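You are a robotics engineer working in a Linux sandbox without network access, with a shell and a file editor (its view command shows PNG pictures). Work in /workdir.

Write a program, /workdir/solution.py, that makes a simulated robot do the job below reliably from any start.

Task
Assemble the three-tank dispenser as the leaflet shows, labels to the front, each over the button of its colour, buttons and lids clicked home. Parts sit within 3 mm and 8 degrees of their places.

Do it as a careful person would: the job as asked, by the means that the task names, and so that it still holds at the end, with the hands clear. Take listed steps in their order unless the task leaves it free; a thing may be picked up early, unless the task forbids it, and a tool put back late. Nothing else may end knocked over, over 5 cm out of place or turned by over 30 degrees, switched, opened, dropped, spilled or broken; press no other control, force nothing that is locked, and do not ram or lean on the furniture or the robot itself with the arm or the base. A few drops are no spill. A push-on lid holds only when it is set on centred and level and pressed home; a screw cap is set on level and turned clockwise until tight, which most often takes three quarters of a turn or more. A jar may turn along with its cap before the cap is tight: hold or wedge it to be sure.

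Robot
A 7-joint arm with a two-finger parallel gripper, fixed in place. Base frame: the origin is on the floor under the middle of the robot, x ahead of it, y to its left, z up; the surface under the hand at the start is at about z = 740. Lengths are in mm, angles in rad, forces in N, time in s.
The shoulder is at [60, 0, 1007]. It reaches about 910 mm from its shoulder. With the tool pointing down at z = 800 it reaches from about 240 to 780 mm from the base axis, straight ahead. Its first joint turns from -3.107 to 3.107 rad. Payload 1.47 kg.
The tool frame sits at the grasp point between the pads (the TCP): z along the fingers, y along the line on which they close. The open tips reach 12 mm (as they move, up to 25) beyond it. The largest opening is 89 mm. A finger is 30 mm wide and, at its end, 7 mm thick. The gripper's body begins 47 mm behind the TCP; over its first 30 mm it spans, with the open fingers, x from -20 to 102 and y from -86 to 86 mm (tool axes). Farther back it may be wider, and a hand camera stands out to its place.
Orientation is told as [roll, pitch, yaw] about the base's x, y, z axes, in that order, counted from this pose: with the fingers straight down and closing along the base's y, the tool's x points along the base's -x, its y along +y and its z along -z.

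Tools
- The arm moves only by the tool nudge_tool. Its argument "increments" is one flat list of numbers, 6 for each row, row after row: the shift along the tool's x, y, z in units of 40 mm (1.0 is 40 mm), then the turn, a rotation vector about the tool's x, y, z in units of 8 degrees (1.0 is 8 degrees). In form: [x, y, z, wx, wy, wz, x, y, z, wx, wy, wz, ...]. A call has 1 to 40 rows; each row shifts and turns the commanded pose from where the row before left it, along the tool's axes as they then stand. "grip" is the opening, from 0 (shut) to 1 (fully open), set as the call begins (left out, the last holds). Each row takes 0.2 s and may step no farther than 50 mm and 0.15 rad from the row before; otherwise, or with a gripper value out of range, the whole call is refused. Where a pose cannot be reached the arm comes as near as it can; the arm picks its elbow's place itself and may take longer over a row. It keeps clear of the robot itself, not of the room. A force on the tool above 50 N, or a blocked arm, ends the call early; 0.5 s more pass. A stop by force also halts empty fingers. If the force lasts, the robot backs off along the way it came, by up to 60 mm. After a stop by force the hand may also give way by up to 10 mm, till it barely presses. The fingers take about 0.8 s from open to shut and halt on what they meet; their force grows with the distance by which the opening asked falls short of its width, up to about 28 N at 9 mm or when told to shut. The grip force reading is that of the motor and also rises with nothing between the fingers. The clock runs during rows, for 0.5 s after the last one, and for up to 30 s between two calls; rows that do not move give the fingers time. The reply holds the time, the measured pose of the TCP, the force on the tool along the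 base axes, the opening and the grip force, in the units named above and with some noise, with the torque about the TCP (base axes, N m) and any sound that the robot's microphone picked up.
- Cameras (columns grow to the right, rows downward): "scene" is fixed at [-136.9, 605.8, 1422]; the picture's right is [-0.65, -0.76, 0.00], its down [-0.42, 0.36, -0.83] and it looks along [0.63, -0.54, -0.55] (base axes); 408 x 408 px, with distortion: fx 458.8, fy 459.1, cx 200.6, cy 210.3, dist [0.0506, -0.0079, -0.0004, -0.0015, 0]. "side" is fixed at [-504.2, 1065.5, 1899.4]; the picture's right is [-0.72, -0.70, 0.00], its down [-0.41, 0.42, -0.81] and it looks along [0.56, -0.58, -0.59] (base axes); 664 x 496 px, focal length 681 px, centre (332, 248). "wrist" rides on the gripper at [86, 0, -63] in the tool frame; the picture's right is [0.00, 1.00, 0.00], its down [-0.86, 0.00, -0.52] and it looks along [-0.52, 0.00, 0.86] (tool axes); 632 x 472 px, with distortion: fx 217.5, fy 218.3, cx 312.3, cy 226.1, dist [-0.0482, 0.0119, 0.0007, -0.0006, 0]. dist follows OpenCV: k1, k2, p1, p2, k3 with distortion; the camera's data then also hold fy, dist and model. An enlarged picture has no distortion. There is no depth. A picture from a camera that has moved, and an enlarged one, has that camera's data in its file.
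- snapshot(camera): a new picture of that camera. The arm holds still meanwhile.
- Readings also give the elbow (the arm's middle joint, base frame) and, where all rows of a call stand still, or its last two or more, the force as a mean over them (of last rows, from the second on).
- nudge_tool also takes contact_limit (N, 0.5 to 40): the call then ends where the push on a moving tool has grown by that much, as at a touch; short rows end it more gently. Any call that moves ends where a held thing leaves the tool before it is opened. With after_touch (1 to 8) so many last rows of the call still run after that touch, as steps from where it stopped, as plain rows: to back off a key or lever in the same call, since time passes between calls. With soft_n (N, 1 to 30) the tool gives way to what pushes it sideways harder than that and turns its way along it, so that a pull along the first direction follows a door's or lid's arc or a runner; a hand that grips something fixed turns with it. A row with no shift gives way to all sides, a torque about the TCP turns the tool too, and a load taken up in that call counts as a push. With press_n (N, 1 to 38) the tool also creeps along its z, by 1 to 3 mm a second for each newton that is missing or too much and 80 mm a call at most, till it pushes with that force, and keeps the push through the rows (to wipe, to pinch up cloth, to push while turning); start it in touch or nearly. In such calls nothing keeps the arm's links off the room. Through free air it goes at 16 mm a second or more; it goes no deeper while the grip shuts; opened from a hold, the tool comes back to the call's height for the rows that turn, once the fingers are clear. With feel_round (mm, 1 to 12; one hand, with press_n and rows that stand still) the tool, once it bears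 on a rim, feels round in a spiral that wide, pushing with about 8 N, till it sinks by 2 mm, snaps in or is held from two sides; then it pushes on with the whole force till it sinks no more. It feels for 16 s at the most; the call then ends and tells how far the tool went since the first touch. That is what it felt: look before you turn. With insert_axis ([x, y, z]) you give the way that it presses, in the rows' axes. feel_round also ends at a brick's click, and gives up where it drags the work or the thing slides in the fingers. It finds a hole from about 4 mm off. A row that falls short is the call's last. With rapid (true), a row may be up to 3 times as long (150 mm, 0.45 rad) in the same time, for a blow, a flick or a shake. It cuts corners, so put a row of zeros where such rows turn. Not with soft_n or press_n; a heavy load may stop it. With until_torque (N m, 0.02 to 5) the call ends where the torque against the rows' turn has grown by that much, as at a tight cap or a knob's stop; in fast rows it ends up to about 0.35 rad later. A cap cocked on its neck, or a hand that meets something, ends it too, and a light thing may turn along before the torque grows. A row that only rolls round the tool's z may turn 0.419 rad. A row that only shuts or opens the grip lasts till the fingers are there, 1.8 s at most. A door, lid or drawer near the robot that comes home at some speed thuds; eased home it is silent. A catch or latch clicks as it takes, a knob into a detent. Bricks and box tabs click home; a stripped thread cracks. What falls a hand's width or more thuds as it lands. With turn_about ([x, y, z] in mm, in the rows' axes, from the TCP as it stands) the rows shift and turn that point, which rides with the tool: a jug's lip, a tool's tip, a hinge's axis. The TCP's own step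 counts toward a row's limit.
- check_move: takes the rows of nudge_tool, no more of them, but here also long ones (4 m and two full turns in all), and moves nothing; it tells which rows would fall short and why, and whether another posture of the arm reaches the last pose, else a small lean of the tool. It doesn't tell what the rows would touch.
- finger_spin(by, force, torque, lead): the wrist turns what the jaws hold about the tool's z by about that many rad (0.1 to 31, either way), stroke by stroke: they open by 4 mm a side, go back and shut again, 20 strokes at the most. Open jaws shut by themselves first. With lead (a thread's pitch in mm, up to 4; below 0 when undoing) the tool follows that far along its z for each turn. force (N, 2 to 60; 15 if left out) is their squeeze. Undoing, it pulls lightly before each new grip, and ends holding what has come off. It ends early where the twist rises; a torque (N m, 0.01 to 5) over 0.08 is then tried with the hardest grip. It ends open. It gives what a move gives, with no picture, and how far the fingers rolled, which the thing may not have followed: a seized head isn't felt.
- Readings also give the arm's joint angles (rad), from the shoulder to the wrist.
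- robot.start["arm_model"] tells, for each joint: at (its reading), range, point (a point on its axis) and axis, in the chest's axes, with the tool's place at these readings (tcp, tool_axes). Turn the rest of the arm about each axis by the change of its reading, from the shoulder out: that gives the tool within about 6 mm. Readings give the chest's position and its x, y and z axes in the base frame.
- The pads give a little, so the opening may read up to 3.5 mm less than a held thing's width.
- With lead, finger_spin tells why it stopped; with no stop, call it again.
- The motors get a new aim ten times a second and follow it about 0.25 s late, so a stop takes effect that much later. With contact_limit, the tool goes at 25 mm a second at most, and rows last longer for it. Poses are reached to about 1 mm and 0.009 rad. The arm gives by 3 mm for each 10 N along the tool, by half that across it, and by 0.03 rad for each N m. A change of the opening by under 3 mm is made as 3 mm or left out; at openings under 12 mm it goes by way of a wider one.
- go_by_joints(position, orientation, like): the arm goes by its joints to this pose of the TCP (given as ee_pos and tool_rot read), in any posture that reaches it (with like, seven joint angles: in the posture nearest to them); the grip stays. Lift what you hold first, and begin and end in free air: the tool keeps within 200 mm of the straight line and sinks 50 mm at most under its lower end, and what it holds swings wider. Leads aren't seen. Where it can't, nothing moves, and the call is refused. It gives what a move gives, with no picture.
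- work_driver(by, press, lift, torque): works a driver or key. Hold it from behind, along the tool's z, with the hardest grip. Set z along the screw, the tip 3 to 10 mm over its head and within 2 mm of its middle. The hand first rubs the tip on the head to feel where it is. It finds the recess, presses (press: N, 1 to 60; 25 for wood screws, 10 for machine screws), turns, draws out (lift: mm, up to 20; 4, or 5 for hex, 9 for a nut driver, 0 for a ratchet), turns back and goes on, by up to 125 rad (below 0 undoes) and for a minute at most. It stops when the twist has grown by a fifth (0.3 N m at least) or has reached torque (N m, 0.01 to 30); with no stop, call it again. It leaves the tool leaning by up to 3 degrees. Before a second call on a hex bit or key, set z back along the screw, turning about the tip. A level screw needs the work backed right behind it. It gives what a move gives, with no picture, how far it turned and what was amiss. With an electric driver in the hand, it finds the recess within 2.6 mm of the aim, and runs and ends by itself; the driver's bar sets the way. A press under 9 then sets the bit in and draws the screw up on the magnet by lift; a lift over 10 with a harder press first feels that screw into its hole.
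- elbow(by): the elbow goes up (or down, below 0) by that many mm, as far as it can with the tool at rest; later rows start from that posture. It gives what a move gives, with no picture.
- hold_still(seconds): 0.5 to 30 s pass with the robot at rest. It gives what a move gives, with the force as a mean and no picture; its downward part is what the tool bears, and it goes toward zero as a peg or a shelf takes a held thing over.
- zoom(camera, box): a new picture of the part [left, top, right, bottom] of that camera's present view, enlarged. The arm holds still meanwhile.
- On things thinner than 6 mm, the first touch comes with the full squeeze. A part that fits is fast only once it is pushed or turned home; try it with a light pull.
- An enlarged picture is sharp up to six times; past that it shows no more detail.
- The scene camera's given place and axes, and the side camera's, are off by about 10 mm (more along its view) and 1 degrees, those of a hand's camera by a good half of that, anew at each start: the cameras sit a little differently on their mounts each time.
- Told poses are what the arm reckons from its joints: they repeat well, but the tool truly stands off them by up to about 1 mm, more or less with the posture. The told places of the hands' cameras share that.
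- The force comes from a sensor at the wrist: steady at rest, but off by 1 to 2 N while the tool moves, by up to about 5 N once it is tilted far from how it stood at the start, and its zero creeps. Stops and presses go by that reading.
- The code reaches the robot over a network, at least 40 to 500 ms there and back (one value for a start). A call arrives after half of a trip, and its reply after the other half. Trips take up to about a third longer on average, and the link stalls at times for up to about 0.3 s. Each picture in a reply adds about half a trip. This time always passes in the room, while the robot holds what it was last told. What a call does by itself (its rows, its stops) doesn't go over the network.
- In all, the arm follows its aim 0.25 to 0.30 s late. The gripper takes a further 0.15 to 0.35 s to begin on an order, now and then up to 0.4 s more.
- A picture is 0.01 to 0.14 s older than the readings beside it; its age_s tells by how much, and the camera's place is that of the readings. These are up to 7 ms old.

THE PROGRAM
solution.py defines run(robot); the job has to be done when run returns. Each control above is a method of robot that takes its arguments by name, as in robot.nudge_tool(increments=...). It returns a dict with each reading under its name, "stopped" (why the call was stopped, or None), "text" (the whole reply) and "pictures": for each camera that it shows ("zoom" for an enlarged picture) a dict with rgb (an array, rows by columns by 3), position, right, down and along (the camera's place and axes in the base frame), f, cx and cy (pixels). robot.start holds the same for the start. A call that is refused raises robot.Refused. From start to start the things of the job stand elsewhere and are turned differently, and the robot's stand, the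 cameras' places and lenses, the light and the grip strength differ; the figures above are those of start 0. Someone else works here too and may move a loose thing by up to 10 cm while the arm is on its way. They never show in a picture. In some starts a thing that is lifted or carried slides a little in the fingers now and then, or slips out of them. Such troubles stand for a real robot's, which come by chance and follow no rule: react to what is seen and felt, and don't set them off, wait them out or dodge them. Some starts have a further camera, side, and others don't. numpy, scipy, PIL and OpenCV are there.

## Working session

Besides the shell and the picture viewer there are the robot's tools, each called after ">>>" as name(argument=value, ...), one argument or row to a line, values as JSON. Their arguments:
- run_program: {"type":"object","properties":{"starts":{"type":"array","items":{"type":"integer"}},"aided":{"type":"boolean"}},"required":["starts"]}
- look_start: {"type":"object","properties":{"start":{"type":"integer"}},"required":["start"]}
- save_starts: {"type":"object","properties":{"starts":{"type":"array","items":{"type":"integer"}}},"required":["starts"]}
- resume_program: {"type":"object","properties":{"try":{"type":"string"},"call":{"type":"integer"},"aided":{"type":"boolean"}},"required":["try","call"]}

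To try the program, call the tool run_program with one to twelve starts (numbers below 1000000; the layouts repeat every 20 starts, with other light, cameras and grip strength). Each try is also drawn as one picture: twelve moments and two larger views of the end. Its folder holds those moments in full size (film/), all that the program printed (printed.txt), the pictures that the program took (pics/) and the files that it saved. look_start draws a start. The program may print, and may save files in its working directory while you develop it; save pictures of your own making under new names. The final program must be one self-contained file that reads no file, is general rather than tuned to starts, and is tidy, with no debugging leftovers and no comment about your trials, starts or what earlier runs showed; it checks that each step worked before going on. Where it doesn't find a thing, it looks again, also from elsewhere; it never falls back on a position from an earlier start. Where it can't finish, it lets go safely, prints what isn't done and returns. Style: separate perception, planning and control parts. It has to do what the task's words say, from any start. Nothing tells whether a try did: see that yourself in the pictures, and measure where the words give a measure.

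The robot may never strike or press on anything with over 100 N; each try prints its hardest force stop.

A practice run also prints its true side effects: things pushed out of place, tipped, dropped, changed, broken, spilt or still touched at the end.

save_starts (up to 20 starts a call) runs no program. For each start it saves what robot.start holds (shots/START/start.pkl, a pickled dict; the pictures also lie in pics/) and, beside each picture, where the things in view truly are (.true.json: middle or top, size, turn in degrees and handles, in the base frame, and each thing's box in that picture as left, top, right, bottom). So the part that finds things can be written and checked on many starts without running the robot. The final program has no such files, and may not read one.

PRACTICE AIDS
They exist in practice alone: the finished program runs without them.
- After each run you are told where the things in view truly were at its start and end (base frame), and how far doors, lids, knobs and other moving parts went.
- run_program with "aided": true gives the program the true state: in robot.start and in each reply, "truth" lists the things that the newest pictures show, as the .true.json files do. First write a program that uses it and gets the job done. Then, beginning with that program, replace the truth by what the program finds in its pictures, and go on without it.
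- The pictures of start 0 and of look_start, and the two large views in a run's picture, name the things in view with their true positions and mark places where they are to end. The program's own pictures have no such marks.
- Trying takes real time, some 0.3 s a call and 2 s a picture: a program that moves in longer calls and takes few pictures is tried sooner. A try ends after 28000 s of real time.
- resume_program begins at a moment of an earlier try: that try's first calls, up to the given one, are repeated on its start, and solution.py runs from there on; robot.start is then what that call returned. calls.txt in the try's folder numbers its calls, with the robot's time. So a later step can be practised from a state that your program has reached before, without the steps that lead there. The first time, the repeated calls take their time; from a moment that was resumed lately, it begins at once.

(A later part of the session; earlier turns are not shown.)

```bash
cd /workdir && cat src/40_scene.py
```

```text
# ======================================================================================
# Perception: the table, the housing, the leaflet and the loose parts
# ======================================================================================

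# For each kind, the larger ones first, the height at which its section is looked for.
SECTION_AT = {"tray": 6.0, "tank": 8.0, "lid": 8.0, "valve": 36.0, "button": 13.0, "ring": 4.0}


@dataclass
class Table:
    """The top's axes (x to the back, the origin under the robot) and its edges in them."""
    axes: np.ndarray
    low: np.ndarray
    high: np.ndarray

    @property
    def height(self):
        return self.axes[2, 3]

    def inside(self, points):
        """How far points lie within the edges."""
        flat = apply(inverse(self.axes), points)[..., :2]
        return np.minimum(flat - self.low, self.high - flat).min(-1)

    def grid(self, cell, height=0.0):
        """The middles of square cells over the top, in the base frame."""
        xs, ys = (np.arange(a, b, cell) for a, b in zip(self.low, self.high))
        return apply(self.axes, np.stack(np.meshgrid(xs, ys, [height], indexing="ij"), -1)[:, :, 0])


def wood_tone(views, table):
    """The tones of the warmest colour that covers much of this area."""
    tones = []
    for view in views:
        pixels = view.project(table.grid(12.0))
        tones.append(sample(view.tones, pixels)[view.sees(pixels)])
    tones = np.concatenate(tones)
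    counts, edges = np.histogram(tones[:, 1], 150, (-1, 2))
    counts = ndimage.gaussian_filter1d(counts.astype(float), 2.0)
    peaks = (counts == ndimage.maximum_filter1d(counts, 9)) & (counts > 0.006 * len(tones))
    warmest = edges[np.flatnonzero(peaks)[-1]] + 0.01
    return np.median(tones[np.abs(tones[:, 1] - warmest) < 0.06], 0)


def cover_of(tones, wood):
    """How sure it is (0 to 1) that tones belong to something other than wood, lit or in shade."""
    light, warm, green = np.moveaxis(tones - wood, -1, 0)
    warm = warm - 0.15 * light.clip(-0.8, 0)
    odd = np.maximum.reduce([-warm / 0.16, warm / 0.3, np.abs(green) / 0.08, -light / 1.3])
    return (2 * odd - 1.5).clip(0, 1).astype(np.float32)


def cover_map(view, wood):
    return cv2.morphologyEx(cover_of(view.tones, wood), cv2.MORPH_CLOSE, np.ones((5, 5)))


def colour(tones, wood):
    """How far tones lie from grey and from wood, and their hues."""
    warm, green = tones[..., 1] - wood[1] + 0.45, tones[..., 2] - wood[2] + 0.03
    return np.hypot(green, 0.4 * (warm - warm.clip(-0.2, 0.55))), np.arctan2(green, 0.6 * warm)


def main_hue(strength, hue):
    return float(np.angle((strength ** 3 * np.exp(1j * hue)).sum()))


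def tones_on(views, points, blockers):
    """What the views show at those of the points that they have in sight."""
    tones = [np.zeros((0, 3))]
    for view in views:
        pixels = view.project(points)
        tones.append(sample(view.tones, pixels)[view.sees(pixels) & ~hidden(view, points, blockers)])
    return np.concatenate(tones)


def inner_points(shape):
    return np.concatenate([piece.points + part * (piece.points.mean(0) - piece.points)
                           for piece in shape if piece.solid for part in (0.2, 0.35, 0.5)])


def find_table(groups, height):
    """The rectangle round the largest patch of wood; each group of views is from one camera."""
    area = Table(shift(z=height), np.array([-500.0, -1100.0]), np.array([1100.0, 1100.0]))
    cells = area.grid(4.0)
    seen = np.zeros(cells.shape[:2], np.uint8)
    for views in groups:
        wood = wood_tone(views, Table(area.axes, np.array([200.0, -500.0]), np.array([750.0, 500.0])))
        for view in views:
            pixels = view.project(cells)
            seen |= view.sees(pixels) & (sample(cover_map(view, wood), pixels) < 0.3)
    patches, _ = ndimage.label(ndimage.binary_opening(seen, iterations=4))
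    sizes = np.bincount(patches.ravel())[1:]
    points = cells[np.isin(patches, 1 + np.flatnonzero(sizes > 0.2 * sizes.max()))][:, :2]
    middle = points.mean(0)
    yaws = np.arctan2(middle[1], middle[0]) + deg(np.arange(-45, 45, 0.25))
    spans = np.ptp(points[ConvexHull(points).vertices] @ [np.cos(yaws), np.sin(yaws)], axis=0)
    axes = shift(z=height) @ turn(z=yaws[np.argmin(spans)])
    flat = points @ axes[:2, :2]
    return Table(axes, flat.min(0) - 3, flat.max(0) + 3)


class Survey:
    """Pictures from above, merged into maps of what stands on the table."""

    CELL = 2.0

    def __init__(self, views, table):
        self.views, self.table = views, table
        self.wood = wood_tone(views, table)
        self.covers = [cover_map(view, self.wood) for view in views]
        self.cells = table.grid(self.CELL)
        self._layers = {}

    def layer(self, height):
        """How sure it is that each cell is filled at this height: no view sees wood through it."""
        if height not in self._layers:
            filled = np.ones(self.cells.shape[:2], np.float32)
            for view, cover in zip(self.views, self.covers):
                pixels = view.project(self.cells + height * UP)
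                filled = np.minimum(filled, np.where(view.sees(pixels), sample(cover, pixels), 1))
            self._layers[height] = filled
        return self._layers[height]

    def nearest(self, pose, count, blockers=()):
        """The views that have a place in sight from nearest by."""
        point = pose[None, :3, 3] + 8 * UP
        views = [view for view in self.views
                 if view.sees(view.project(point))[0] and not hidden(view, point, blockers)[0]]
        return sorted(views, key=lambda view: apart(view.camera, pose))[:count]

    def mean_over(self, image, inside, yaw, size):
        """For each cell, the image's mean over a region (told by a test) that is placed there."""
        steps = np.arange(-(size // self.CELL), size // self.CELL + 1) * self.CELL
        kernel = inside(np.stack(np.meshgrid(steps, steps, [0.0], indexing="ij"), -1)[:, :, 0]
                        @ turn(z=yaw)[:3, :3]).astype(np.float32)
        return cv2.filter2D(image, -1, kernel / kernel.sum(), borderType=cv2.BORDER_CONSTANT)

    def peaks(self, scores, yaws, count, least, spacing):
        """The poses with the best scores, one score map for each yaw."""
        best, which = np.max(scores, 0), np.argmax(scores, 0)
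        found = []
        while len(found) < count and best.max() > least:
            cell = np.unravel_index(best.argmax(), best.shape)
            yaw = heading(self.table.axes) + yaws[which[cell]]
            found.append((shift(*self.cells[cell]) @ turn(z=yaw), float(best[cell])))
            best[np.linalg.norm(self.cells - self.cells[cell], axis=2) < spacing] = -1
        return found

    def find_fixture(self, shape, xs, ys):
        """Fits a large shape where its footprint is filled, with wood before and beside it."""
        def within(grow):
            return lambda p: ((p[..., 0] > xs[0] - grow) & (p[..., 0] < xs[1])
                              & (p[..., 1] > ys[0] - grow) & (p[..., 1] < ys[1] + grow))
        floor, yaws = self.layer(2.0), deg(np.arange(-24, 25, 3))
        size = np.hypot(max(np.abs(xs)), max(np.abs(ys))) + 25
        scores = [self.mean_over(floor, within(0), yaw, size) * 2
                  - self.mean_over(floor, lambda p: within(14)(p) & ~within(2)(p), yaw, size) - 1
                  for yaw in yaws]
        for pose, _ in self.peaks(scores, yaws, 5, 0.2, 30):
            views = self.nearest(pose, 4)
            if not views:
                continue
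            pose = search_shape(views, shape, pose, (16, 16, 24), 4.0, deg([-3, -1, 1, 3]))
            fit = fit_shape(views, shape, pose, (8, 8, 8, 0, 0, 0.05), (4, 3, 3, 2, 2), noise=ROUGH_NOISE)
            if fit.match > 0.5:
                return fit.pose
        return None

    def find_housing(self):
        return self.find_fixture(HOUSING, (-84.6, 45.4), (-140, 140))

    def find_leaflet(self):
        return self.find_fixture(LEAFLET, (0, 60), (-SHEET_WIDTH / 2, SHEET_WIDTH / 2))

    def footprint(self, placed, height, grow=0.0):
        """Marks the cells that placed shapes fill at this height."""
        mask = np.zeros(self.cells.shape[:2], bool)
        for shape, pose in placed:
            reach = max(np.linalg.norm(piece.points, axis=1).max() for piece in shape) + grow + 5
            near = np.linalg.norm(self.cells - pose[:3, 3], axis=2) < reach
            mask[near] |= depth_in(shape, apply(inverse(pose), self.cells[near] + height * UP)) < grow
        return mask

    def guesses(self, kind, tilt, known):
        """Parts at the places where what fills the table looks most like their section."""
        shape, back = SHAPES[kind], inverse(resting(kind, tilt))
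        height = apply(resting(kind, tilt), corners_of(shape))[:, 2].max() / 2 if tilt else SECTION_AT[kind]
        layer = self.layer(height) * ~self.footprint(known, 2.0, 2.0) * ~self.footprint(known, height, 2.0)
        yaws = deg(np.arange(0, RESTS[kind][tilt] or 1, 5 if kind == "tray" else 15))
        size = np.linalg.norm(apply(resting(kind, tilt), corners_of(shape))[:, :2], axis=1).max() + 16

        def within(low, high):
            middle, half = (low + high) / 2, (high - low) / 2
            return lambda p: np.abs(depth_in(shape, apply(back, p + height * UP)) - middle) < half
        scores = [self.mean_over(layer, within(-14, -0.5), yaw, size)
                  - 0.6 * self.mean_over(layer, within(3, 9), yaw, size) for yaw in yaws]
        return [lying(kind, ground, tilt) for ground, _ in self.peaks(scores, yaws, 12, 0.35, 24)]

    def find_parts(self, wanted, fixed, fallen):
        """Finds up to the wanted number of each kind on the table, the larger kinds first."""
        things = []
        for kind in filter(wanted.get, SECTION_AT):
            known, found = fixed + [thing.placed for thing in things], []
            for tilt in RESTS[kind] if fallen else [0]:
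                period = RESTS[kind][tilt]
                yaws = turns(kind, 4 if kind == "tray" else period / 2 if period <= 90 else 21)
                if period == 360 and kind != "tray":
                    yaws = np.r_[yaws, yaws + np.pi]
                for guess in self.guesses(kind, tilt, known):
                    views = self.nearest(guess.ground, 4, known)
                    found.append(examine(views, guess, self.wood, known, (6, 6, 0), yaws))
            if fallen and kind == "tray":
                found += self.propped_trays(known)
            things += self.best_of(found, wanted[kind], known)
        return things

    def propped_trays(self, known):
        """A tray that has fallen may rest on smaller things, a little raised and tilted."""
        found = []
        for guess, spin in itertools.product(self.guesses("tray", 0, known)[:4], (0, np.pi)):
            views, raised = self.nearest(guess.ground, 4, known), guess.pose @ shift(z=9) @ turn(z=spin)
            found.append(examine(views, guess.at(raised), self.wood, known, (12, 12, 9), turns("tray", 6),
                                 on_ledge=True))
        return [replace(tray, match=tray.match - 0.05) for tray in found if tray]

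    def search_ledges(self, kind, count, ledges, known):
        """Finds parts by their edges alone, in some boxes (each as its axes and half sizes)."""
        masked, found = functools.lru_cache(maxsize=None)(lambda view: view.without(known)), []
        for axes, spans in ledges:
            tiles = np.ceil(np.array(spans[:2]) / 22).astype(int)
            halves = spans[:2] / tiles
            for cell, tilt in itertools.product(np.ndindex(*tiles), RESTS[kind]):
                ground = axes @ shift(*(2 * np.array(cell) + 1 - tiles) * halves)
                views = [masked(view) for view in self.nearest(ground @ shift(z=12), 4)]
                yaws = turns(kind, RESTS[kind][tilt] / 2, 1.7)
                found.append(examine(views, lying(kind, ground, tilt), self.wood, known,
                                     (*halves + 2, spans[2]), yaws, on_ledge=True))
        return self.best_of([thing for thing in found if thing and thing.match > 0.55], count, known)

    def best_of(self, found, count, known):
        """The things that fit best, of those that are not in each other or in anything known."""
        taken = []
        for thing in sorted(filter(None, found), key=lambda thing: 0.05 * bool(thing.tilt) - thing.match):
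            inner = apply(thing.pose, inner_points(SHAPES[thing.kind]))
            others = known + [(SHAPES[other.kind], other.pose) for other in taken]
            overlap = max(np.mean(depth_in(shape, apply(inverse(pose), inner)) < 0) for shape, pose in others)
            if len(taken) < count and self.table.inside(inner.mean(0)) > 3 and overlap < 0.04:
                taken.append(thing)
        return taken


@dataclass(eq=False)
class Thing:
    """A part: its pose, its colour if that matters, the tilt at which it rests and how well it was seen."""
    kind: str
    pose: np.ndarray
    hue: float = None
    tilt: int = 0
    match: float = 0.0

    @property
    def placed(self):
        return OPEN_TRAY if self.kind == "tray" else SHAPES[self.kind], self.pose

    @property
    def corners(self):
        return apply(self.pose, corners_of(SHAPES[self.kind]))

    @property
    def ground(self):
        """Axes on the surface under it."""
        return self.pose @ inverse(resting(self.kind, self.tilt))

    def at(self, pose):
        return replace(self, pose=pose)


def lying(kind, ground, tilt):
    return Thing(kind, ground @ resting(kind, tilt), tilt=tilt)


def turns(kind, swing, coarse=1.0):
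    """The turns to try on a part, up to a swing in degrees either way."""
    count = int(np.ceil(swing / coarse / (2 if kind == "tray" else 7)))
    return deg(np.linspace(-swing, swing, 2 * count + 1))


def examine(views, guess, wood, blockers, spans, yaws, on_ledge=False):
    """The part that the views show near a guessed one, or None. On a ledge it need not lie level."""
    if not views:
        return None
    shape = [piece for piece in SHAPES[guess.kind] if piece is not LABEL]
    guess = guess.at(search_shape(views, shape, guess.pose, spans, 3.0 if on_ledge else 2.0, yaws,
                                  () if on_ledge else blockers, guess.ground))
    freedom = (4, 4, 4 * on_ledge, 0.15 * on_ledge, 0.15 * on_ledge, 0.15 * (len(yaws) > 1))
    widths = (3, 3, 2, 2, 1.5, 1, 1, 0.7) if on_ledge else (2, 1.5, 1, 1, 0.7)
    fit = fit_shape(views, shape, guess.pose, freedom, widths, blockers, guess.ground)
    fitted = replace(guess, pose=fit.pose, match=fit.match * min(fit.points / 30, 1))
    return recognise(views, fitted, wood, blockers)


def tones_of(views, thing, blockers):
    """What the views show of a part's body."""
    body = SHAPES[thing.kind][:1] if thing.kind == "button" else SHAPES[thing.kind]
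    return tones_on(views, apply(thing.pose, inner_points(body)), blockers)


def in_sight(view, thing, blockers):
    """Tells whether a view would show enough of a part to judge whether it is there."""
    return (len(tones_of([view], thing, blockers)) >= 16
            and len(outline(view, SHAPES[thing.kind], thing.pose, blockers)[0]) >= 40)


def recognise(views, thing, wood, blockers):
    """Gives back a fitted thing if its edges and its colour bear it out; else None."""
    kind, tones = thing.kind, tones_of(views, thing, blockers)
    if len(tones) < 10:
        return None
    strength, hue = colour(tones, wood)
    light = np.percentile(tones[:, 0], 25 if kind == "ring" else 50) - wood[0]
    thing.notes = (round(float(thing.match), 2), round(float(cover_of(tones, wood).mean()), 2), round(float(light), 2), round(float(np.median(strength)), 2))
    DEBUG.append(thing)
    edges_fit = thing.match >= (0.35 if kind == "tank" else 0.55 if thing.tilt else 0.45)
    colour_fits = (np.median(strength) > 0.13) == (kind == "button")
    shade_fits = light <= -0.3 if kind == "ring" else light >= -1.0
    if not (edges_fit and colour_fits and shade_fits) or cover_of(tones, wood).mean() < 0.7:
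        return None
    return replace(thing, hue=main_hue(strength, hue)) if kind == "button" else thing


DEBUG = []

def find_in_fingers(view, held, gap, blockers):
    """The pose of a held part, which may have slid and, if it hangs to one side, tipped; or None."""
    shape = squeezed(held.kind, inverse(held.pose), gap)
    before, pads = view.tool @ held.pose, view.tool @ shift(z=15)
    sunk = shift(z=-3 if held.kind == "ring" else -9)   # the thin ring can't sink far and still be held
    lever = np.linalg.norm((apply(before, middle_of(shape)) - pads[:3, 3])[:2])
    swing = 24 if lever > 18 else 6
    tips = deg(np.arange(-swing, swing + 1, 3))
    slid = search_shape([view], shape, sunk @ before, (13, 13, 0), 1.0, tips, blockers,
                        sunk @ pads @ turn(x=np.pi / 2))
    freedom = (1.5, 0.4, 1.5, 0.005, 0.04, 0.04 if held.kind == "lid" else 0.004)
    fit, other = (fit_shape([view], shape, guess, freedom, FINE, blockers, pads, noise=0.0)
                  for guess in (before, slid))
    LOG("  hold", round(fit.match, 2), fit.points, SHOW(inverse(before) @ fit.pose), "| slid", round(other.match, 2), other.points, SHOW(inverse(before) @ other.pose), "SLID" * bool(other.match > fit.match + 0.07))
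    least, better = {"button": (0.82, 0.07), "tank": (0.48, 0.1)}.get(held.kind, (0.55, 0.07))
    fit = other if other.match > fit.match + better else fit
    return fit.pose if fit.points >= 28 and fit.match > least else None


def hole_shown(views, tank, blockers):
    """How well the views that face a tank's base aslant show the hole in it; middling if none does."""
    shown = []
    for view in views:
        eye = apply(inverse(tank.pose), view.camera[:3, 3])
        points, normals, _ = outline(view, TANK_HOLE, tank.pose, blockers, 2.0)
        if 0.35 < -eye[2] / np.linalg.norm(eye) < 0.97 and len(points) > 8:
            shown.append(match_edges(view, points, normals, 0.8 * view.f / np.linalg.norm(eye))[1].mean())
    LOG("  hole", tank.tilt, np.round(shown, 2).tolist())
    return np.median(shown or [0.25])


def right_end_up(views, tank, blockers):
    """A tank's outline hardly tells its ends apart, but the hole in its base does."""
    ground = tank.ground @ turn(z=np.pi * (tank.tilt == 90))
    other = replace(lying("tank", ground, 180 - tank.tilt), match=tank.match)
    return max(tank, other, key=lambda thing: hole_shown(views, thing, blockers) + 0.1 * (thing.tilt == 0))


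def read_label(views, tank, wood, blockers):
    """The tank with its label to the front and with that label's hue.

    If the views show no label, it has no hue, and the side that they show worst is its front.
    """
    grid = np.array([(-25.0, y, z) for y in np.linspace(-17, 17, 9) for z in (32, 35, 38, 54, 57, 60)])
    sides = [tank.pose @ turn(z=quarter * np.pi / 2) for quarter in range(4)]
    best, read, shown = 0.08, None, np.zeros(4)
    for view, (side, pose) in itertools.product(views, enumerate(sides)):
        eye = apply(inverse(pose), view.camera[:3, 3]) - grid.mean(0)
        facing = -eye[0] / np.linalg.norm(eye)
        strength, hue = colour(tones_on([view], apply(pose, grid), blockers), wood)
        shown[side] = max(shown[side], facing * len(strength))
        share = (strength > 0.11).sum() / len(grid)
        if share > 0.5 and share * facing > best:
            best, read = share * facing, replace(tank, pose=pose, hue=main_hue(strength, hue))
    return read or replace(tank, pose=sides[shown.argmin()], hue=None)


def read_leaflet(views, leaflet, wood, blockers):
    """The hues of the three bays, left to right, from the leaflet's view from above; or None."""
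    ys, zs = np.arange(70, -70, -0.7), np.arange(-37, 38, 0.7)
    middle = leaflet @ SHEET_PLAN
    points = apply(middle, np.stack(np.meshgrid([-1.0], ys, zs, indexing="ij"), -1).reshape(-1, 3))
    tones = np.tile(wood, (len(points), 1))

    def sharpness(view):
        return -(inverse(middle) @ view.camera)[0, 3] / apart(middle, view.camera) ** 2
    for view in sorted(views, key=sharpness):
        pixels = view.project(points)
        clear = view.sees(pixels) & ~hidden(view, points, blockers)
        tones[clear] = sample(view.tones, pixels)[clear]
    strength, hue = colour(tones.reshape(len(ys), len(zs), 3), wood)
    patches, count = ndimage.label(ndimage.binary_opening(strength > 0.12, iterations=3))
    if count != len(BAY_Y):
        return None
    return [main_hue(strength[patches == k], hue[patches == k]) for k in range(1, count + 1)]


@dataclass
class Scene:
    """What is known of the room."""
    table: Table
    housing: np.ndarray = None
    leaflet: np.ndarray = None
    wood: np.ndarray = None
    loose: list = field(default_factory=list)
    fitted: dict = field(default_factory=dict)   # by kind and bay

    def built(self, but=None):
        """The housing and the parts in it, as placed shapes."""
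        return [(HOUSING, self.housing)] + [thing.placed for key, thing in self.fitted.items() if key != but]

    def fixtures(self):
        """What the hand has to keep off. Whatever lies behind or beside the table counts as wall."""
        right, (back, left) = self.table.low[1], self.table.high
        room = [box(xs, ys, (-50, 1500)) for xs, ys in (
            ((back + 3, back + 500), (right - 500, left + 500)),
            ((-500, back + 3), (right - 500, right - 10)), ((-500, back + 3), (left + 60, left + 500)))]
        if self.leaflet is None:
            return [(room, self.table.axes), self.layer(SHEET_LENGTH + 5)]
        return [(room, self.table.axes), (LEAFLET, self.leaflet), *self.built()]

    def layer(self, height):
        """A block that covers the table up to this height."""
        return [box(*zip(self.table.low, self.table.high), (-50, height))], self.table.axes

    def everything(self, but=None):
        return [(LEAFLET, self.leaflet), *self.built(),
                *(thing.placed for thing in self.loose if thing is not but)]

    def changed(self, view, around, radius=200.0):
        """Tells whether a view shows bare wood where a loose thing near a point should be."""
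        for thing in self.loose:
            tones = tones_on([view], apply(thing.pose, inner_points(SHAPES[thing.kind])), ())
            if (np.linalg.norm(thing.pose[:3, 3] - around) < radius and len(tones) > 20
                    and cover_of(tones, self.wood).mean() < 0.5):
                LOG("  gone", thing.kind, thing.pose[:3, 3], cover_of(tones, self.wood).mean())
                return True
        return False
```

```bash
cd /workdir && cat src/20_shapes.py; grep -n "HANDLING\b" -A14 src/50_planning.py | sed -n 1,40p; for r in runs/0{43,44,45,46,47,48,49,50,51,52,53,54}*; do echo $r; grep -h -i "hardest" $r/*.txt | head -2; done
```

```text
# ======================================================================================
# Shapes of the hand, the housing and the parts
# ======================================================================================

FULL_GAP = 88.8


def finger_reach(gap):
    """How far the finger tips stand beyond the TCP at this opening."""
    return float(np.sqrt(55.0 ** 2 - (gap / 2 - 9) ** 2) - 30.0)


def mirrored(rows):
    return [(x * a, y * b, z) for x, y, z in rows for a in (-1, 1) for b in (-1, 1)]


HAND_BODY = [
    Piece(mirrored([(19, 42, -47), (22, 51, -58), (36, 26, -148), (16, 48, -140), (30, 30, -95)])),
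    lathe([(40, -148), (50, -260), (50, -315)], sides=12),
    box((-9, 9), (-55, 55), (-174, -156)),
    box((-57, -30), (-17, 17), (-126, -84)),
    Piece([(x, y, z) for x, z in ((77, -84), (100, -68), (112, -86), (88, -103)) for y in (-24, 24)]),
    Piece([(x, y, z) for x, z in ((34, -133), (34, -119), (80, -88), (86, -99)) for y in (-8, 8)])]

# The tips and pads of the fully open fingers, as the camera sees them.
FINGER_TIPS = [box((-x, x), (side * inner, side * outer), (-25, tip))
               for x, inner, outer, tip in ((15, 46.4, 52.45, 10.9), (14, 44.15, 46.4, 10.0))
               for side in (-1, 1)]


@functools.lru_cache(maxsize=None)
def _fingers(gap):
    tip, half = finger_reach(gap), gap / 2
    swing = np.arccos((half - 9) / 55.0) - deg(31.5)
    knuckle = (35 + 55 * np.cos(swing), -93 + 55 * np.sin(swing))
    pad = [(15, 0, 0), (15, 5, 0), (8, 7, 0), (8, 14, 14), (15, 0, 38), (15, 7, 38), (8, 18, 42)]
    link = [(15, half + 2, tip - 38), (9, half + 19, tip - 42), (15, 14, -55), (7, *knuckle),
            (7, knuckle[0] - 3, knuckle[1] - 9), (7, 48, -98)]
    pieces = []
    for side in (-1, 1):
        pieces += [Piece([(a * x, side * (half + y), tip - z) for x, y, z in pad for a in (-1, 1)]),
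                   Piece([(a * x, side * y, z) for x, y, z in link for a in (-1, 1)])]
    return pieces


def hand_shape(gap):
    """The fingers, the gripper, its camera and the wrist, in the tool's axes."""
    return _fingers(round(min(max(gap, 0), FULL_GAP))) + HAND_BODY


# The housing's axes: on the table under the middle hole, x to the back, y to the left.
BAY_Y = (80.0, 0.0, -80.0)
PLATE_TOP, SHELF_TOP, WALL_TOP = 5.0, 98.0, 148.0
COLLAR_FRONT, COLLAR_Z, WALL_FRONT = -36.0, 84.0, 26.5


def _housing():
    pieces = [box((-84.6, 45.4), (-140, 140), (0, PLATE_TOP)),
              box((-21.8, WALL_FRONT), (-122, 122), (70, SHELF_TOP)),
              box((-21.8, WALL_FRONT), (-122, 122), (SHELF_TOP, SHELF_TOP)),
              box((WALL_FRONT, 36), (-122, 122), (PLATE_TOP, WALL_TOP), 1.0)]
    for side in (-1, 1):
        pieces += [box((-21.8, WALL_FRONT), (side * 112.3, side * 122), (PLATE_TOP, 70)),
                   box((-49.2, WALL_FRONT), (side * 101.3, side * 112), (PLATE_TOP, 12), 0.8)]
    for y in BAY_Y:
        pieces += [lathe([(12.3, SHELF_TOP)], (0, y, 0)),
                   lathe([(12.5, COLLAR_FRONT), (12.5, -21.8)], (0, y, COLLAR_Z), 0),
                   lathe([(12.5, COLLAR_FRONT)], (0, y, COLLAR_Z), 0),
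                   lathe([(8.7, COLLAR_FRONT)], (0, y, COLLAR_Z), 0)]
    return pieces


HOUSING = _housing()
WORKING_ROOM = [box((-200, 0), (-115, 115), (0, 150))]   # before the housing; nothing is set down there

# The leaflet's axes: the middle of the sheet's lower edge, x to the back. It leans on a foot.
SHEET_WIDTH, SHEET_LENGTH = 423.0, 302.5
SHEET = shift(z=4.0) @ turn(y=deg(14.3))
SHEET_PLAN = SHEET @ shift(0, -136, 47.5)   # its picture of the dispenser from above
SHEET_CORNERS = apply(SHEET, [(0, side * SHEET_WIDTH / 2, z) for side in (-1, 1) for z in (0, SHEET_LENGTH)])
LEAFLET = [Piece(SHEET_CORNERS),
           Piece([*SHEET_CORNERS, *SHEET_CORNERS + (8, 0, 0),
                  *box((0, 108), (-SHEET_WIDTH / 2, SHEET_WIDTH / 2), (0, 5)).points], drawn=False)]

LABEL = box((-25.1, -25.1), (-20.2, 20.2), (29.5, 62.3))

# A part's axes: under its middle as it stands in the dispenser, x to the back.
SHAPES = {
    "tray": [slab(45, 100, 9, (4.3, 16), foot=4.3), box((-75, -43.5), (-7, 7), (0, 24), 2.8),
             slab(42.3, 97.3, 6.3, (16,))],
    "button": [box((-10, 10), (-13, 13), (0, 26), 4.0),
               lathe([(7, 10), (7, 20.5), (5.5, 22)], (0, 0, 13), 0)],
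    "valve": [lathe([(10.3, 0), (12, 1.7), (12, 30)]), lathe([(18, 29.8), (18, 41.1), (17.3, 41.8)]),
              lathe([(6, 41.8), (6, 58.6), (4.6, 60)]), lathe([(4.6, 60)])],
    "ring": [lathe([(16, 0), (16, 8)]), lathe([(16, 8)]), lathe([(7.2, 8)])],
    "tank": [slab(25, 25, 4.6, (2.5, 90), foot=2.5), slab(25, 25, 4.6, (90,)), LABEL],
    "lid": [box((-21.2, 21.2), (-21.2, 21.2), (0, 7)), box((-25.5, 25.5), (-25.5, 25.5), (6.8, 10.9), 1.2),
            lathe([(7.9, 10.9), (9, 21.7), (8.1, 25)]), lathe([(8.1, 25)])]}

TRAY_FLOOR = 2.7
TANK_HOLE = [lathe([(6.5, 0)])]
TANK_RIM = [slab(25, 25, 4.6, (90,)), slab(22.75, 22.75, 2.35, (90,))]

# The tray with the room that there is in it.
OPEN_TRAY = [box((-45, 45), (-100, 100), (0, TRAY_FLOOR)), SHAPES["tray"][1],
             *(box((side * 42.3, side * 45), (-100, 100), (0, 16)) for side in (-1, 1)),
             *(box((-45, 45), (side * 97.3, side * 100), (0, 16)) for side in (-1, 1))]

# The tilts about its y axis at which a part can rest (0: as it stands in the dispenser), each with
# the turn about the vertical that leaves its shape as it is (0: any turn). Both are in degrees.
RESTS = {"tray": {0: 360}, "button": {0: 360, -90: 90}, "valve": {0: 0, 78: 360}, "ring": {0: 0, 90: 180},
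         "tank": {0: 90, 90: 360, 180: 90}, "lid": {0: 90, 141: 360, 180: 90}}


def squeezed(kind, hand, gap):
    """A part's shape in a hand with this opening and this pose in its axes: a rubber ring turns oval."""
    if kind != "ring":
        return SHAPES[kind]
    across, squash = hand[:3, 1], np.clip((31.5 - gap) / 45, 0, 0.08)
    return [Piece(piece.points - squash * np.outer(piece.points @ across, across)) for piece in SHAPES[kind]]


@functools.lru_cache(maxsize=None)
def resting(kind, tilt):
    """A part's pose at this tilt, in level axes on the surface under its middle."""
    if not tilt:
        return np.eye(4)
    pose = turn(y=deg(tilt))
    xs = apply(pose, corners_of(SHAPES[kind]))[:, 0]
    low = min(apply(pose, piece.points)[:, 2].min() - piece.radius for piece in SHAPES[kind])
    return shift(-(xs.min() + xs.max()) / 2, 0, -low) @ pose

318:HANDLING = {
319-    "tray": Handling(width=14, tips=3, middle=(-65, 13), yaws=(0, 180), seat=(-19.6, PLATE_TOP),
320-                     entry=((-100, 13), (-5, 12)), rim=7, press=(0, -90, 8), across=()),
321-    "button": Handling(width=26, tips=3, middle=(-7, 13), yaws=(0, 180), seat=(-46, 71),
322-                       entry=((-24, 0), (-17, 0)), rim=12, press=(0, -25, 4), across=(26, 0, 13),
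323-                       clicks=True),
324-    "valve": Handling(width=12, tips=43, middle=(0, 51), yaws=ANY_YAW, seat=(0, 68),
325-                      entry=((0, 50), (0, 35)), rim=30, press=(0, 0, 60), across=(36, 0, 36)),
326-    "ring": Handling(width=32, tips=1, middle=(0, 4), yaws=ANY_YAW, seat=(0, 110),
327-                     entry=((0, 33), (0, 23)), rim=18, press=(17, 0, 8), across=(32, 0, 4)),
328-    "tank": Handling(width=50, tips=65, middle=(0, 77), yaws=(0, 90, -90, 180), seat=(0, 118),
329-                     entry=((0, 37), (0, 15)), rim=10, press=(39, 0, 90), across=(50, 0, 65)),
330-    "lid": Handling(width=17.5, tips=12, middle=(0, 19), yaws=ANY_YAW, seat=(0, 201),
331-                    entry=((0, 22), (0, 12)), rim=7, press=(0, 0, 25), across=(51, 0, 9), clicks=True)}
332:BUTTON_LENGTHWISE = replace(HANDLING["button"], width=32, middle=(6, 13), yaws=(90, -90))
333-
334-
335-def seat_of(kind, bay, housing):
336:    x, z = HANDLING[kind].seat
337-    return housing @ shift(x, BAY_Y[bay], z)
338-
339-
340-def way_in(kind, seat):
341-    """A part's poses on its way in: hovering, just before the seat, and home."""
342:    return [seat @ shift(x, 0, z) for x, z in HANDLING[kind].entry] + [seat]
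343-
344-
345-def hand_at(how, yaw, tilt, aside):
346-    """The hand's pose in a part's axes; aside is how far the pads' middle is off the part's."""
347-    x, z = how.middle
348-    pose = hand_pose((x, 0, z), yaw, tilt) @ shift(aside)
349-    sink = (pose[2, 3] - how.tips - 15 * abs(np.sin(tilt))) / np.cos(tilt)
350-    return pose @ shift(z=sink - finger_reach(how.width))
351-
352-
353-def hand_on(kind, yaw, tilt):
354-    """The usual hand on a part. A tilted hand takes a low part with its lower corner."""
355:    return hand_at(HANDLING[kind], yaw, tilt, np.clip(tilt / deg(16), -1, 1) * 6 * (kind in ("ring", "lid")))
356-
357-
runs/043_start42
runs/044_start46
runs/044_start47
runs/044_start48
runs/044_start49
runs/044_start50
runs/044_start51
runs/045_start52
runs/045_start53
runs/045_start54
runs/045_start55
runs/045_start56
runs/045_start57
runs/046_start52
runs/047_start52
runs/048_start52
runs/049_start52
runs/050_start52
runs/051_start42
runs/052_start58
runs/052_start59
runs/052_start60
runs/052_start61
runs/052_start62
runs/052_start63
runs/053_start64
runs/053_start65
runs/053_start66
runs/053_start67
runs/053_start69
runs/053_start72
runs/054_start21
runs/054_start26
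runs/054_start31
```

```bash
cd /workdir && for v in 3 4 5 6 7; do echo == v$v; grep -n -i "ring" src_v$v/70_job.py src_v$v/60_control.py | grep -v -i "bearings\|clearing\|hovering\|lowering" | cut -c1-200; done; cat tools/mk66.py; cat tools/resume.py; cat tools/devlog.py
```

```text
== v3
src_v3/70_job.py:13:        return -(7 if kind == "ring" else 3.5) < self.arm.gap - self.width < 3
src_v3/70_job.py:149:STEPS = [TRAY] + [(kind, bay) for kind in ("button", "valve", "ring", "tank", "lid") for bay in range(3)]
src_v3/70_job.py:150:RESTS_ON = {"ring": "valve", "tank": "ring", "lid": "tank"}
== v4
src_v4/70_job.py:13:        return -(7 if kind == "ring" else 3.5) < self.arm.gap - self.width < 3
src_v4/70_job.py:149:STEPS = [TRAY] + [(kind, bay) for kind in ("button", "valve", "ring", "tank", "lid") for bay in range(3)]
src_v4/70_job.py:150:RESTS_ON = {"ring": "valve", "tank": "ring", "lid": "tank"}
== v5
src_v5/70_job.py:13:        return -(7 if kind == "ring" else 3.5) < self.arm.gap - self.width < 3
src_v5/70_job.py:153:STEPS = [TRAY] + [(kind, bay) for kind in ("button", "valve", "ring", "tank", "lid") for bay in range(3)]
src_v5/70_job.py:154:RESTS_ON = {"ring": "valve", "tank": "ring", "lid": "tank"}
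== v6
src_v6/70_job.py:13:        """Tells whether the opening fits the part's width; a rubber ring gives more."""
src_v6/70_job.py:14:        return -(7 if kind == "ring" else 3.5) < self.arm.gap - self.width < 3
src_v6/70_job.py:158:STEPS = [TRAY] + [(kind, bay) for kind in ("button", "valve", "ring", "tank", "lid") for bay in range(3)]
src_v6/70_job.py:159:RESTS_ON = {"ring": "valve", "tank": "ring", "lid": "tank"}
== v7
src_v7/70_job.py:13:        """Tells whether the opening fits the part's width; a rubber ring gives more."""
src_v7/70_job.py:15:        return -(7 if kind == "ring" else 3.5) < gap - self.width < 3 and gap > self.arm.asked_gap + 1.5
src_v7/70_job.py:162:STEPS = [TRAY] + [(kind, bay) for kind in ("button", "valve", "ring", "tank", "lid") for bay in range(3)]
src_v7/70_job.py:163:RESTS_ON = {"ring": "valve", "tank": "ring", "lid": "tank"}
src_v7/70_job.py:168:THREADED = 4.0        # how far over its seat a ring is let go
src_v7/70_job.py:290:    def thread_ring(self, home, unloaded):
src_v7/70_job.py:291:        """Lowers the ring down its pin, from where it slides home by itself. Tells whether it is on.
src_v7/70_job.py:293:        The grip is eased first: squeezed hard between the fingers and the pin, a ring can spring off.
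src_v7/70_job.py:301:        if not self.holding("ring"):
src_v7/70_job.py:306:            if short() < THREADED + 4 or not self.holding("ring") or arm.push(-UP, 2.5, unloaded) > 14:
src_v7/70_job.py:335:            if kind == "ring":
src_v7/70_job.py:336:                went_in = self.thread_ring(home, unloaded)
import sys,glob
f=sorted(glob.glob('runs/055_start66/state*.pkl'))[0]
open('/tmp/res.py','w').write(f'''
_STATE = _pickle.loads({open(f,'rb').read()!r})
def run(robot):
    import traceback
    d = _STATE; spy = Spy(robot); shot = robot.snapshot(camera="wrist"); now = spy.hold_still(seconds=0.5)
    LOG("ELBOW", now["elbow"])
    spy.start = {{**d["start"], **now, "pictures": shot["pictures"]}}
    for k in ("arm_model", "chest position", "chest axes"): spy.start[k] = d["start"][k]
    job = Assembler.__new__(Assembler)
    global find_table
    ft = find_table; find_table = lambda *a: Table(*d["table"])
    job.__init__(spy); find_table = ft
    rig, s = job.camera.rig, job.scene
    rig.place, rig.mount, rig._readings = d["rig"]
    s.housing, s.leaflet, s.wood = d["housing"], d["leaflet"], d["wood"]
    job.done = set(STEPS[:11]); s.fitted = {{k: Thing(k[0], seat_of(*k, s.housing)) for k in job.done}}
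    s.loose = [Thing(*t) for t in d["loose"] if t[0] == "lid" or (t[0] == "tank" and t[1][1, 3] > 400)]
    job.bay_hues, job.stale = d["hues"], True
    LOG_CAL(job); LOG_STATE(job)
    try: {sys.argv[1]}
    except Exception: LOG("CRASH", traceback.format_exc())
    LOG_STATE(job); print(len(job.done), "done"); LOG("END")
''')
"""resume.py RUN STATE_N [stop after n more steps]: writes /tmp/res.py, an extra that takes the job up from a saved state"""
import sys,pickle,glob
r,n=sys.argv[1],int(sys.argv[2]); more=int(sys.argv[3]) if len(sys.argv)>3 else 99
f=[f for f in sorted(glob.glob(r+'/state*.pkl')) if int(f[-8:-4])<=n][-1]
open('/tmp/res.py','w').write(f'''
_STATE = _pickle.loads({open(f,'rb').read()!r})
def run(robot):
    import traceback
    d = _STATE; spy = Spy(robot); shot = robot.snapshot(camera="wrist")
    spy.start = {{**d["start"], **robot.start, "pictures": shot["pictures"]}}
    for k in ("arm_model", "chest position", "chest axes"): spy.start[k] = d["start"][k]
    job = Assembler.__new__(Assembler)
    global find_table
    ft = find_table; find_table = lambda *a: Table(*d["table"])
    job.__init__(spy); find_table = ft
    rig, s = job.camera.rig, job.scene
    rig.place, rig.mount, rig._readings = d["rig"]
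    s.housing, s.leaflet, s.wood = d["housing"], d["leaflet"], d["wood"]
    s.loose, s.fitted = [Thing(*t) for t in d["loose"]], {{k: Thing(*t) for k, t in d["fitted"].items()}}
    job.bay_hues, job.done, job.stale = d["hues"], d["done"], True
    LOG_CAL(job)
    for step in [x for x in STEPS if x not in job.done][{more}:]: job.failures[step] = 99
    try: job.work()
    except Exception: LOG("CRASH", traceback.format_exc())
    print(len(job.done), "done"); LOG("END")
''')


# ---- development only ----
import pickle as _pickle, time as _time
np.set_printoptions(precision=2, suppress=True, linewidth=200)
_LOG = open("log.txt", "w")
def LOG(*a):
    print(*a, file=_LOG, flush=True)
_PLAIN = ('stopped','text','t','ee_pos','tool_rot','force','moment','finger_gap','grip_force','joint angles','elbow',"joints allow a turn about the tool's z of",'chest position','chest axes','truth','pictures','mean force')
_JOB = []; DROPS = None
class Spy:
    def __init__(s, robot):
        s.r = robot; s.start = robot.start; s.Refused = robot.Refused; s.n = 0; s.drops = 0; s.truth = {}; s.note(robot.start)
    def note(s, o):
        if 'truth' in o: s.seen = o['truth']
    def near(s, o):
        if not o.get('truth') or 'tool' not in vars(s): return ''
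        t = min([t for t in o['truth'] if 'centre' in t], key=lambda t: np.linalg.norm(np.array(t['centre']) - s.tool[:3, 3]))
        return f"T {t['name']} {t['centre']} rel {apply(inverse(s.tool), t['centre']).round(1).tolist()} yaw {t['yaw']} tilt {t['tilt']}"
    def nudge_tool(s, **k):
        rows = len(k['increments']) // 6
        job = _JOB[0] if _JOB else None
        if DROPS and job and job.held and set(k) == {'increments'} and rows >= 6 and s.drops < DROPS[1]:
            if 'rng' not in vars(s): s.rng = np.random.default_rng(int(abs(sum(s.start['ee_pos'])) * 10) + DROPS[2])
            if s.rng.random() < DROPS[0].get(job.held.kind, 0):
                n = int(s.rng.integers(2, rows + 1)); s.drops += 1; call = s.__getattr__('nudge_tool')
                LOG('INJECT drop', job.held.kind, n, 'of', rows)
                o = call(increments=k['increments'][:6 * n])
                if not o['stopped']:
                    call(increments=[0.0] * 18, grip=min((o['finger_gap'] + 22) / 88.8, 1)); call(increments=[0.0] * 6, grip=0.0)
                    o = call(increments=[0.0] * 6); o['stopped'] = 'injected: the held thing left the tool'
                return o
        return s.__getattr__('nudge_tool')(**k)
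    def __getattr__(s, name):
        def call(**k):
            s.n += 1
            show = {a: (np.round(np.reshape(b, (-1, 6)).sum(0) * [40, 40, 40, 8, 8, 8], 1).tolist() + [len(b) // 6] if a == 'increments' else np.round(b, 2).tolist() if not isinstance(b, str) else b) for a, b in k.items()}
            try:
                o = getattr(s.r, name)(**k)
            except s.r.Refused as e:
                LOG(f'#{s.n} REFUSED', name, show, e); s.n -= 1; raise
            s.note(o)
            if name in ('snapshot', 'zoom'):
                LOG(f'#{s.n}', name, show.get('box', ''), s.near(o), list(o) if s.n < 6 else '')
                p = list(o['pictures'].values())[0]
                _pickle.dump({'pictures': {'p': {**p, 'rgb': cv2.imencode('.png', p['rgb'])[1]}}, 'truth': o.get('truth'), 'gap': getattr(s, 'gap', 88.8), 'tool': getattr(s, 'tool', None)}, open(f'p{s.n:04d}.pkl', 'wb'))
            elif 'ee_pos' in o:
                s.gap = o['finger_gap']; s.tool = shift(*o['ee_pos']); s.tool[:3, :3] = Rotation.from_euler('xyz', o['tool_rot']).as_matrix(); s.tool = s.tool @ FINGERS_DOWN
                LOG(f'#{s.n}', name[:5], *[f'{a[:5]}={b}' for a, b in show.items()], '->', o['t'], o['ee_pos'], np.round(np.degrees(o['tool_rot']), 1).tolist(), 'F', o.get('mean force', o['force']), 'M', o['moment'], 'gap', o['finger_gap'], o['grip_force'],
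                    *(['J', np.round(o['joint angles'], 2).tolist()]), (o['stopped'] or '')[:70], *[f'{a}:{o[a]}' for a in o if a not in _PLAIN and not a.startswith('stopped')])
            return o
        return call
def SHOW(p): return untwist(p) * [1, 1, 1, 57.3, 57.3, 57.3]
def LOG_CAL(job):
    _JOB[:] = [job]
    _pickle.dump(((job.camera.rig.place, job.camera.rig.mount), job.scene.housing, job.scene.leaflet, job.bay_hues), open("cal.pkl", "wb"))
    LOG("CAL", SHOW(job.camera.rig.mount), job.camera.rig.place[:3, 3], job.scene.housing[:3, 3], np.degrees(heading(job.scene.housing)), np.degrees(job.bay_hues or 0))
def LOG_STATE(job):
    s = job.scene; T = lambda t: t and (t.kind, t.pose, t.hue, t.tilt)
    _pickle.dump(dict(rig=(job.camera.rig.place, job.camera.rig.mount, job.camera.rig._readings), table=(s.table.axes, s.table.low, s.table.high), housing=s.housing, leaflet=s.leaflet, wood=s.wood,
        loose=[T(t) for t in s.loose], fitted={k: T(t) for k, t in s.fitted.items()}, held=T(job.held), hues=job.bay_hues, done=job.done, angles=job.arm.angles, aim=job.arm.aim, gap=job.arm.gap,
        start={k: v for k, v in job.arm.robot.start.items() if k not in ("pictures", "truth")}), open(f"state{job.arm.robot.n:04d}.pkl", "wb"))
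_run = run
def run(robot):
    import traceback
    t0 = _time.time()
    try: _run(Spy(robot))
    except Exception:
        LOG("CRASH", traceback.format_exc()); print("CRASH", traceback.format_exc()[-300:])
    LOG("END real", round(_time.time() - t0), "cpu", round(_time.process_time()))
```

```bash
cd /workdir && for r in runs/03[4-9]* runs/04[0-2]*; do echo == $r; grep -E "^grip|^start" $r/printed.txt | cut -c1-200 | head -14; done
```

```text
== runs/034_start42
start [448.5, -55.6, 901.8] [ 0.4 -7.9  0.4] [-0.2, -0.2, 0.1] 28.8  [('valve', [450.0, 25.0, 838.0], 0), ('seal ', [449.0, -56.0, 878.0], 0), ('valve', [449.0, -135.0, 838.0], 0), ('seal ', [588.0, 9
== runs/035_start42
start [449.1, -56.3, 878.0] [0.09, -0.5, 2.8] 27.5  [([458.0, -56.0, 872.0], 36), ([588.0, 92.0, 744.0], 0), ([450.0, 25.0, 854.0], 0)]
== runs/036_start42
== runs/037_start42
start 586.8 [449.3, -55.5, 902.0] [0.0, 0.2, 0.4] 28.8  [([449.0, -55.0, 878.0], 1), ([449.0, -56.0, 838.0], 0)]
== runs/038_start42
start 586.8 [449.3, -55.5, 902.0] [0.0, 0.2, 0.4] 28.8 28.0  [([449.0, -55.0, 878.0], 1), ([449.0, -56.0, 838.0], 0)]
== runs/039_start42
start 586.8 [449.3, -55.5, 902.0] [0.0, 0.2, 0.4] 28.8 28.0  [([449.0, -55.0, 878.0], 1), ([449.0, -56.0, 838.0], 0)]
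== runs/040_start42
start 586.8 [449.3, -55.5, 902.0] [0.0, 0.2, 0.4] 28.8 28.0  [([449.0, -55.0, 878.0], 1), ([449.0, -56.0, 838.0], 0)]
== runs/041_start42
start 586.8 [449.3, -55.5, 902.0] [0.0, 0.2, 0.4] 28.8 28.0  [([449.0, -55.0, 878.0], 1), ([449.0, -56.0, 838.0], 0)]
== runs/042_start42
start 586.8 [449.3, -55.5, 902.0] [0.0, 0.2, 0.4] 28.8 28.0  [([449.0, -55.0, 878.0], 1), ([449.0, -56.0, 838.0], 0)]
```

```bash
cd /workdir && for r in runs/03[7-9]* runs/04[0-2]*; do echo == $r; cut -c1-150 $r/printed.txt | head -12; done; echo; grep -h "eased\|felt \[\|threaded" runs/05[14]*/log.txt | grep -A2 eased | head -60
```

```text
== runs/037_start42
start 586.8 [449.3, -55.5, 902.0] [0.0, 0.2, 0.4] 28.8  [([449.0, -55.0, 878.0], 1), ([449.0, -56.0, 838.0], 0)]
down 588.6 [449.9, -55.9, 889.2] [0.1, 0.1, 0.4] 31.3  [([449.0, -56.0, 866.0], 1), ([449.0, -56.0, 838.0], 0)]
open 590.0 [450.0, -55.8, 889.3] [0.06, -0.01, 0.41] 40.3  [([449.0, -55.0, 854.0], 0), ([449.0, -56.0, 838.0], 0)]
rest 591.1 [450.0, -55.8, 889.3] [0.07, -0.03, 0.4] 40.3  [([449.0, -55.0, 854.0], 0), ([449.0, -56.0, 838.0], 0)]
== runs/038_start42
start 586.8 [449.3, -55.5, 902.0] [0.0, 0.2, 0.4] 28.8 28.0  [([449.0, -55.0, 878.0], 1), ([449.0, -56.0, 838.0], 0)]
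24 589.0 [449.4, -55.6, 902.1] [0.13, 0.12, 0.33] 29.6 17.2  [([449.0, -55.0, 878.0], 1), ([449.0, -56.0, 838.0], 0)]
27 592.4 [449.4, -55.6, 902.0] [0.16, 0.1, 0.34] 30.4 11.2  [([449.0, -55.0, 878.0], 1), ([449.0, -56.0, 838.0], 0)]
29 595.6 [449.3, -55.6, 901.9] [0.12, 0.07, 0.21] 29.2 0.0  [([448.0, -56.0, 867.0], 24), ([450.0, -56.0, 838.0], 0)]
30 599.1 [449.3, -55.6, 901.9] [0.04, 0.18, 0.14] 30.0 0.0  [([448.0, -56.0, 867.0], 24), ([450.0, -56.0, 838.0], 0)]
30.5 602.6 [449.3, -55.6, 901.9] [0.05, 0.12, 0.14] 30.9 0.2  [([448.0, -56.0, 867.0], 24), ([450.0, -56.0, 838.0], 0)]
down 603.8 [449.7, -55.6, 897.4] [-0.3, 0.0, 0.3] 30.9 0.1  [([448.0, -56.0, 867.0], 24), ([450.0, -56.0, 838.0], 0)]
down 605.0 [450.1, -55.8, 894.6] [0.2, -0.1, 2.1] 31.3 0.6  [([448.0, -56.0, 867.0], 24), ([450.0, -56.0, 838.0], 0)]
down 606.2 [450.7, -56.0, 892.1] [0.4, 0.0, 4.9] 31.3 1.5  [([448.0, -56.0, 867.0], 23), ([449.0, -55.0, 838.0], 0)]
down 608.0 [451.4, -55.9, 890.4] [-0.7, -0.2, 8.9] 31.9 4.3  [([449.0, -56.0, 867.0], 21), ([449.0, -55.0, 838.0], 0)]
down 609.2 [452.8, -55.9, 888.6] [-0.3, 0.7, 12.0] 31.5 3.3  [([449.0, -56.0, 866.0], 22), ([450.0, -55.0, 838.0], 0)]
open 611.6 [452.7, -56.1, 888.8] [-0.09, 0.13, 0.69] 41.6 0.1  [([449.0, -56.0, 867.0], 22), ([450.0, -55.0, 838.0], 0)]
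== runs/039_start42
start 586.8 [449.3, -55.5, 902.0] [0.0, 0.2, 0.4] 28.8 28.0  [([449.0, -55.0, 878.0], 1), ([449.0, -56.0, 838.0], 0)]
0 (-13.2, 0, 31.9, 28) (-20.3, 1, 31.9, 28) (0.0, 0, 31.9, 28)
1 (-13.0, 0, 31.9, 28) (-20.3, 0, 31.9, 27) (-0.3, 0, 31.9, 27)
2 (-13.0, 0, 31.9, 28) (-20.3, 0, 31.9, 28) (-0.6, 0, 28.3, 28)
3 (-12.7, 1, 28.3, 28) (-18.0, 5, 28.3, 28) (-0.8, 0, 28.3, 28)
3 610.7 [449.3, -56.2, 901.2] [-0.2, 0.1, -0.2] 28.3 27.7  [([459.0, -56.0, 883.0], 65), ([450.0, -55.0, 838.0], 0)]
4 (-12.8, 0, 28.3, 28) (-18.2, 5, 28.3, 28) (-0.1, 0, 28.3, 28)
5 (-12.7, 0, 28.3, 28) (-18.1, 4, 28.3, 28) (0.0, 0, 28.3, 28)
6 (-12.7, 0, 28.3, 28) (-18.1, 5, 28.3, 28) (0.0, 0, 28.3, 28)
7 (-13.1, 0, 28.3, 28) (-18.2, 4, 28.3, 27) (-0.3, 0, 28.3, 28)
7 634.8 [449.0, -55.5, 901.7] [-0.5, 0.3, 0.1] 28.3 28.2  [([459.0, -55.0, 884.0], 65), ([451.0, -55.0, 838.0], 0)]
8 (-13.0, 0, 28.3, 28) (-18.3, 5, 28.3, 28) (-0.8, 0, 28.3, 28)
== runs/040_start42
start 586.8 [449.3, -55.5, 902.0] [0.0, 0.2, 0.4] 28.8 28.0  [([449.0, -55.0, 878.0], 1), ([449.0, -56.0, 838.0], 0)]
eased 588.6 [449.4, -55.6, 902.1] [0.12, 0.1, 0.4] 30.4 11.0  [([449.0, -56.0, 878.0], 1), ([449.0, -56.0, 838.0], 0)]
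0 (-12.8, 1, 31.9, 15) (-20.3, 0, 31.9, 15) (0.2, 0, 31.9, 15)
1 (-12.8, 0, 31.9, 14) (-20.8, 0, 31.9, 15) (-0.3, 0, 31.9, 15)
2 (-12.9, 1, 31.9, 15) (-20.3, 0, 31.9, 15) (0.3, 0, 31.9, 15)
3 (-12.7, 1, 31.9, 15) (-20.6, 0, 31.9, 15) (-0.2, 0, 31.9, 16)
3 612.6 [449.7, -55.8, 901.8] [-0.2, 0.2, 0.2] 31.9 15.6  [([449.0, -56.0, 878.0], 1), ([449.0, -55.0, 838.0], 0)]
4 (-12.6, 1, 31.9, 15) (-20.8, 1, 31.9, 16) (-0.2, 0, 31.9, 15)
5 (-12.8, 0, 31.9, 15) (-20.2, 0, 31.9, 15) (-0.1, 0, 31.9, 15)
6 (-12.8, 0, 31.9, 15) (-20.3, 0, 31.9, 15) (0.4, 0, 31.9, 15)
7 (-12.7, 0, 31.9, 15) (-20.6, 0, 31.9, 15) (0.0, 0, 31.9, 15)
7 636.5 [449.5, -55.7, 902.0] [-0.2, 0.1, 0.4] 31.9 14.9  [([449.0, -56.0, 878.0], 1), ([449.0, -56.0, 838.0], 0)]
== runs/041_start42
start 586.8 [449.3, -55.5, 902.0] [0.0, 0.2, 0.4] 28.8 28.0  [([449.0, -55.0, 878.0], 1), ([449.0, -56.0, 838.0], 0)]
26 28.8 30.0 12.9 1.7
26 29.2 30.4 12.4 1.4
26 29.2 30.4 12.2 1.4
27 29.2 30.4 10.8 1.4
27 29.2 30.4 10.6 1.4
27 29.2 30.4 10.4 1.4
27 29.2 30.4 10.2 1.4
27.5 29.2 30.4 10.0 1.4
27.5 29.2 30.4 10.6 1.4
27.5 29.2 30.4 11.1 1.5
28 29.2 27.9 0.1 1.7
== runs/042_start42
start 586.8 [449.3, -55.5, 902.0] [0.0, 0.2, 0.4] 28.8 28.0  [([449.0, -55.0, 878.0], 1), ([449.0, -56.0, 838.0], 0)]
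eased 588.0 [449.4, -55.6, 902.1] [0.12, 0.1, 0.36] 30.0 13.1  [([449.0, -56.0, 878.0], 1), ([449.0, -56.0, 838.0], 0)]
2 (-12.4, 0, 31.9, 18) (-20.0, 0, 31.9, 18) (-0.2, 0, 31.9, 18)
5 (-12.4, 0, 31.9, 18) (-20.3, 0, 31.9, 18) (0.0, 0, 31.9, 18)
5 624.0 [449.8, -55.8, 902.0] [0.0, 0.0, 0.1] 31.9 18.0  [([449.0, -56.0, 878.0], 0), ([449.0, -55.0, 838.0], 0)]
8 (-13.1, 0, 32.3, 18) (-20.4, 2, 32.3, 18) (0.0, 0, 32.3, 18)
11 (-12.8, 0, 32.3, 18) (-19.9, 1, 32.3, 19) (0.1, 0, 32.3, 18)
12 665.9 [449.5, -55.6, 901.1] [0.2, 0.1, 0.1] 32.3 18.2  [([454.0, -55.0, 890.0], 24), ([450.0, -55.0, 838.0], 0)]
14 (-13.1, 0, 32.3, 18) (-20.0, 1, 32.3, 18) (-0.4, 0, 32.3, 18)
17 (-12.6, 0, 32.3, 18) (-19.8, 1, 32.3, 18) (-0.9, 0, 32.3, 18)
19 707.9 [449.4, -55.5, 901.9] [-0.3, 0.0, 0.2] 32.3 18.0  [([454.0, -55.0, 891.0], 26), ([450.0, -55.0, 838.0], 0)]

  eased 26.3 30.0
  felt [-0.36 -0.01  4.71] 31.9 [0.24 0.17 0.25]
  threaded [-0.36 -0.01  4.71] 31.9
  eased 26.3 30.0
  felt [ 0.55 -0.12 15.29] 30.0 [ 0.28 -0.53 -0.1 ]
  threaded [-0.05 -0.32  6.49] 31.9
  eased 25.4 29.6
  felt [-0.43  0.13  3.36] 31.3 [-0.26  0.56  0.47]
  threaded [-0.43  0.13  3.36] 31.3
```

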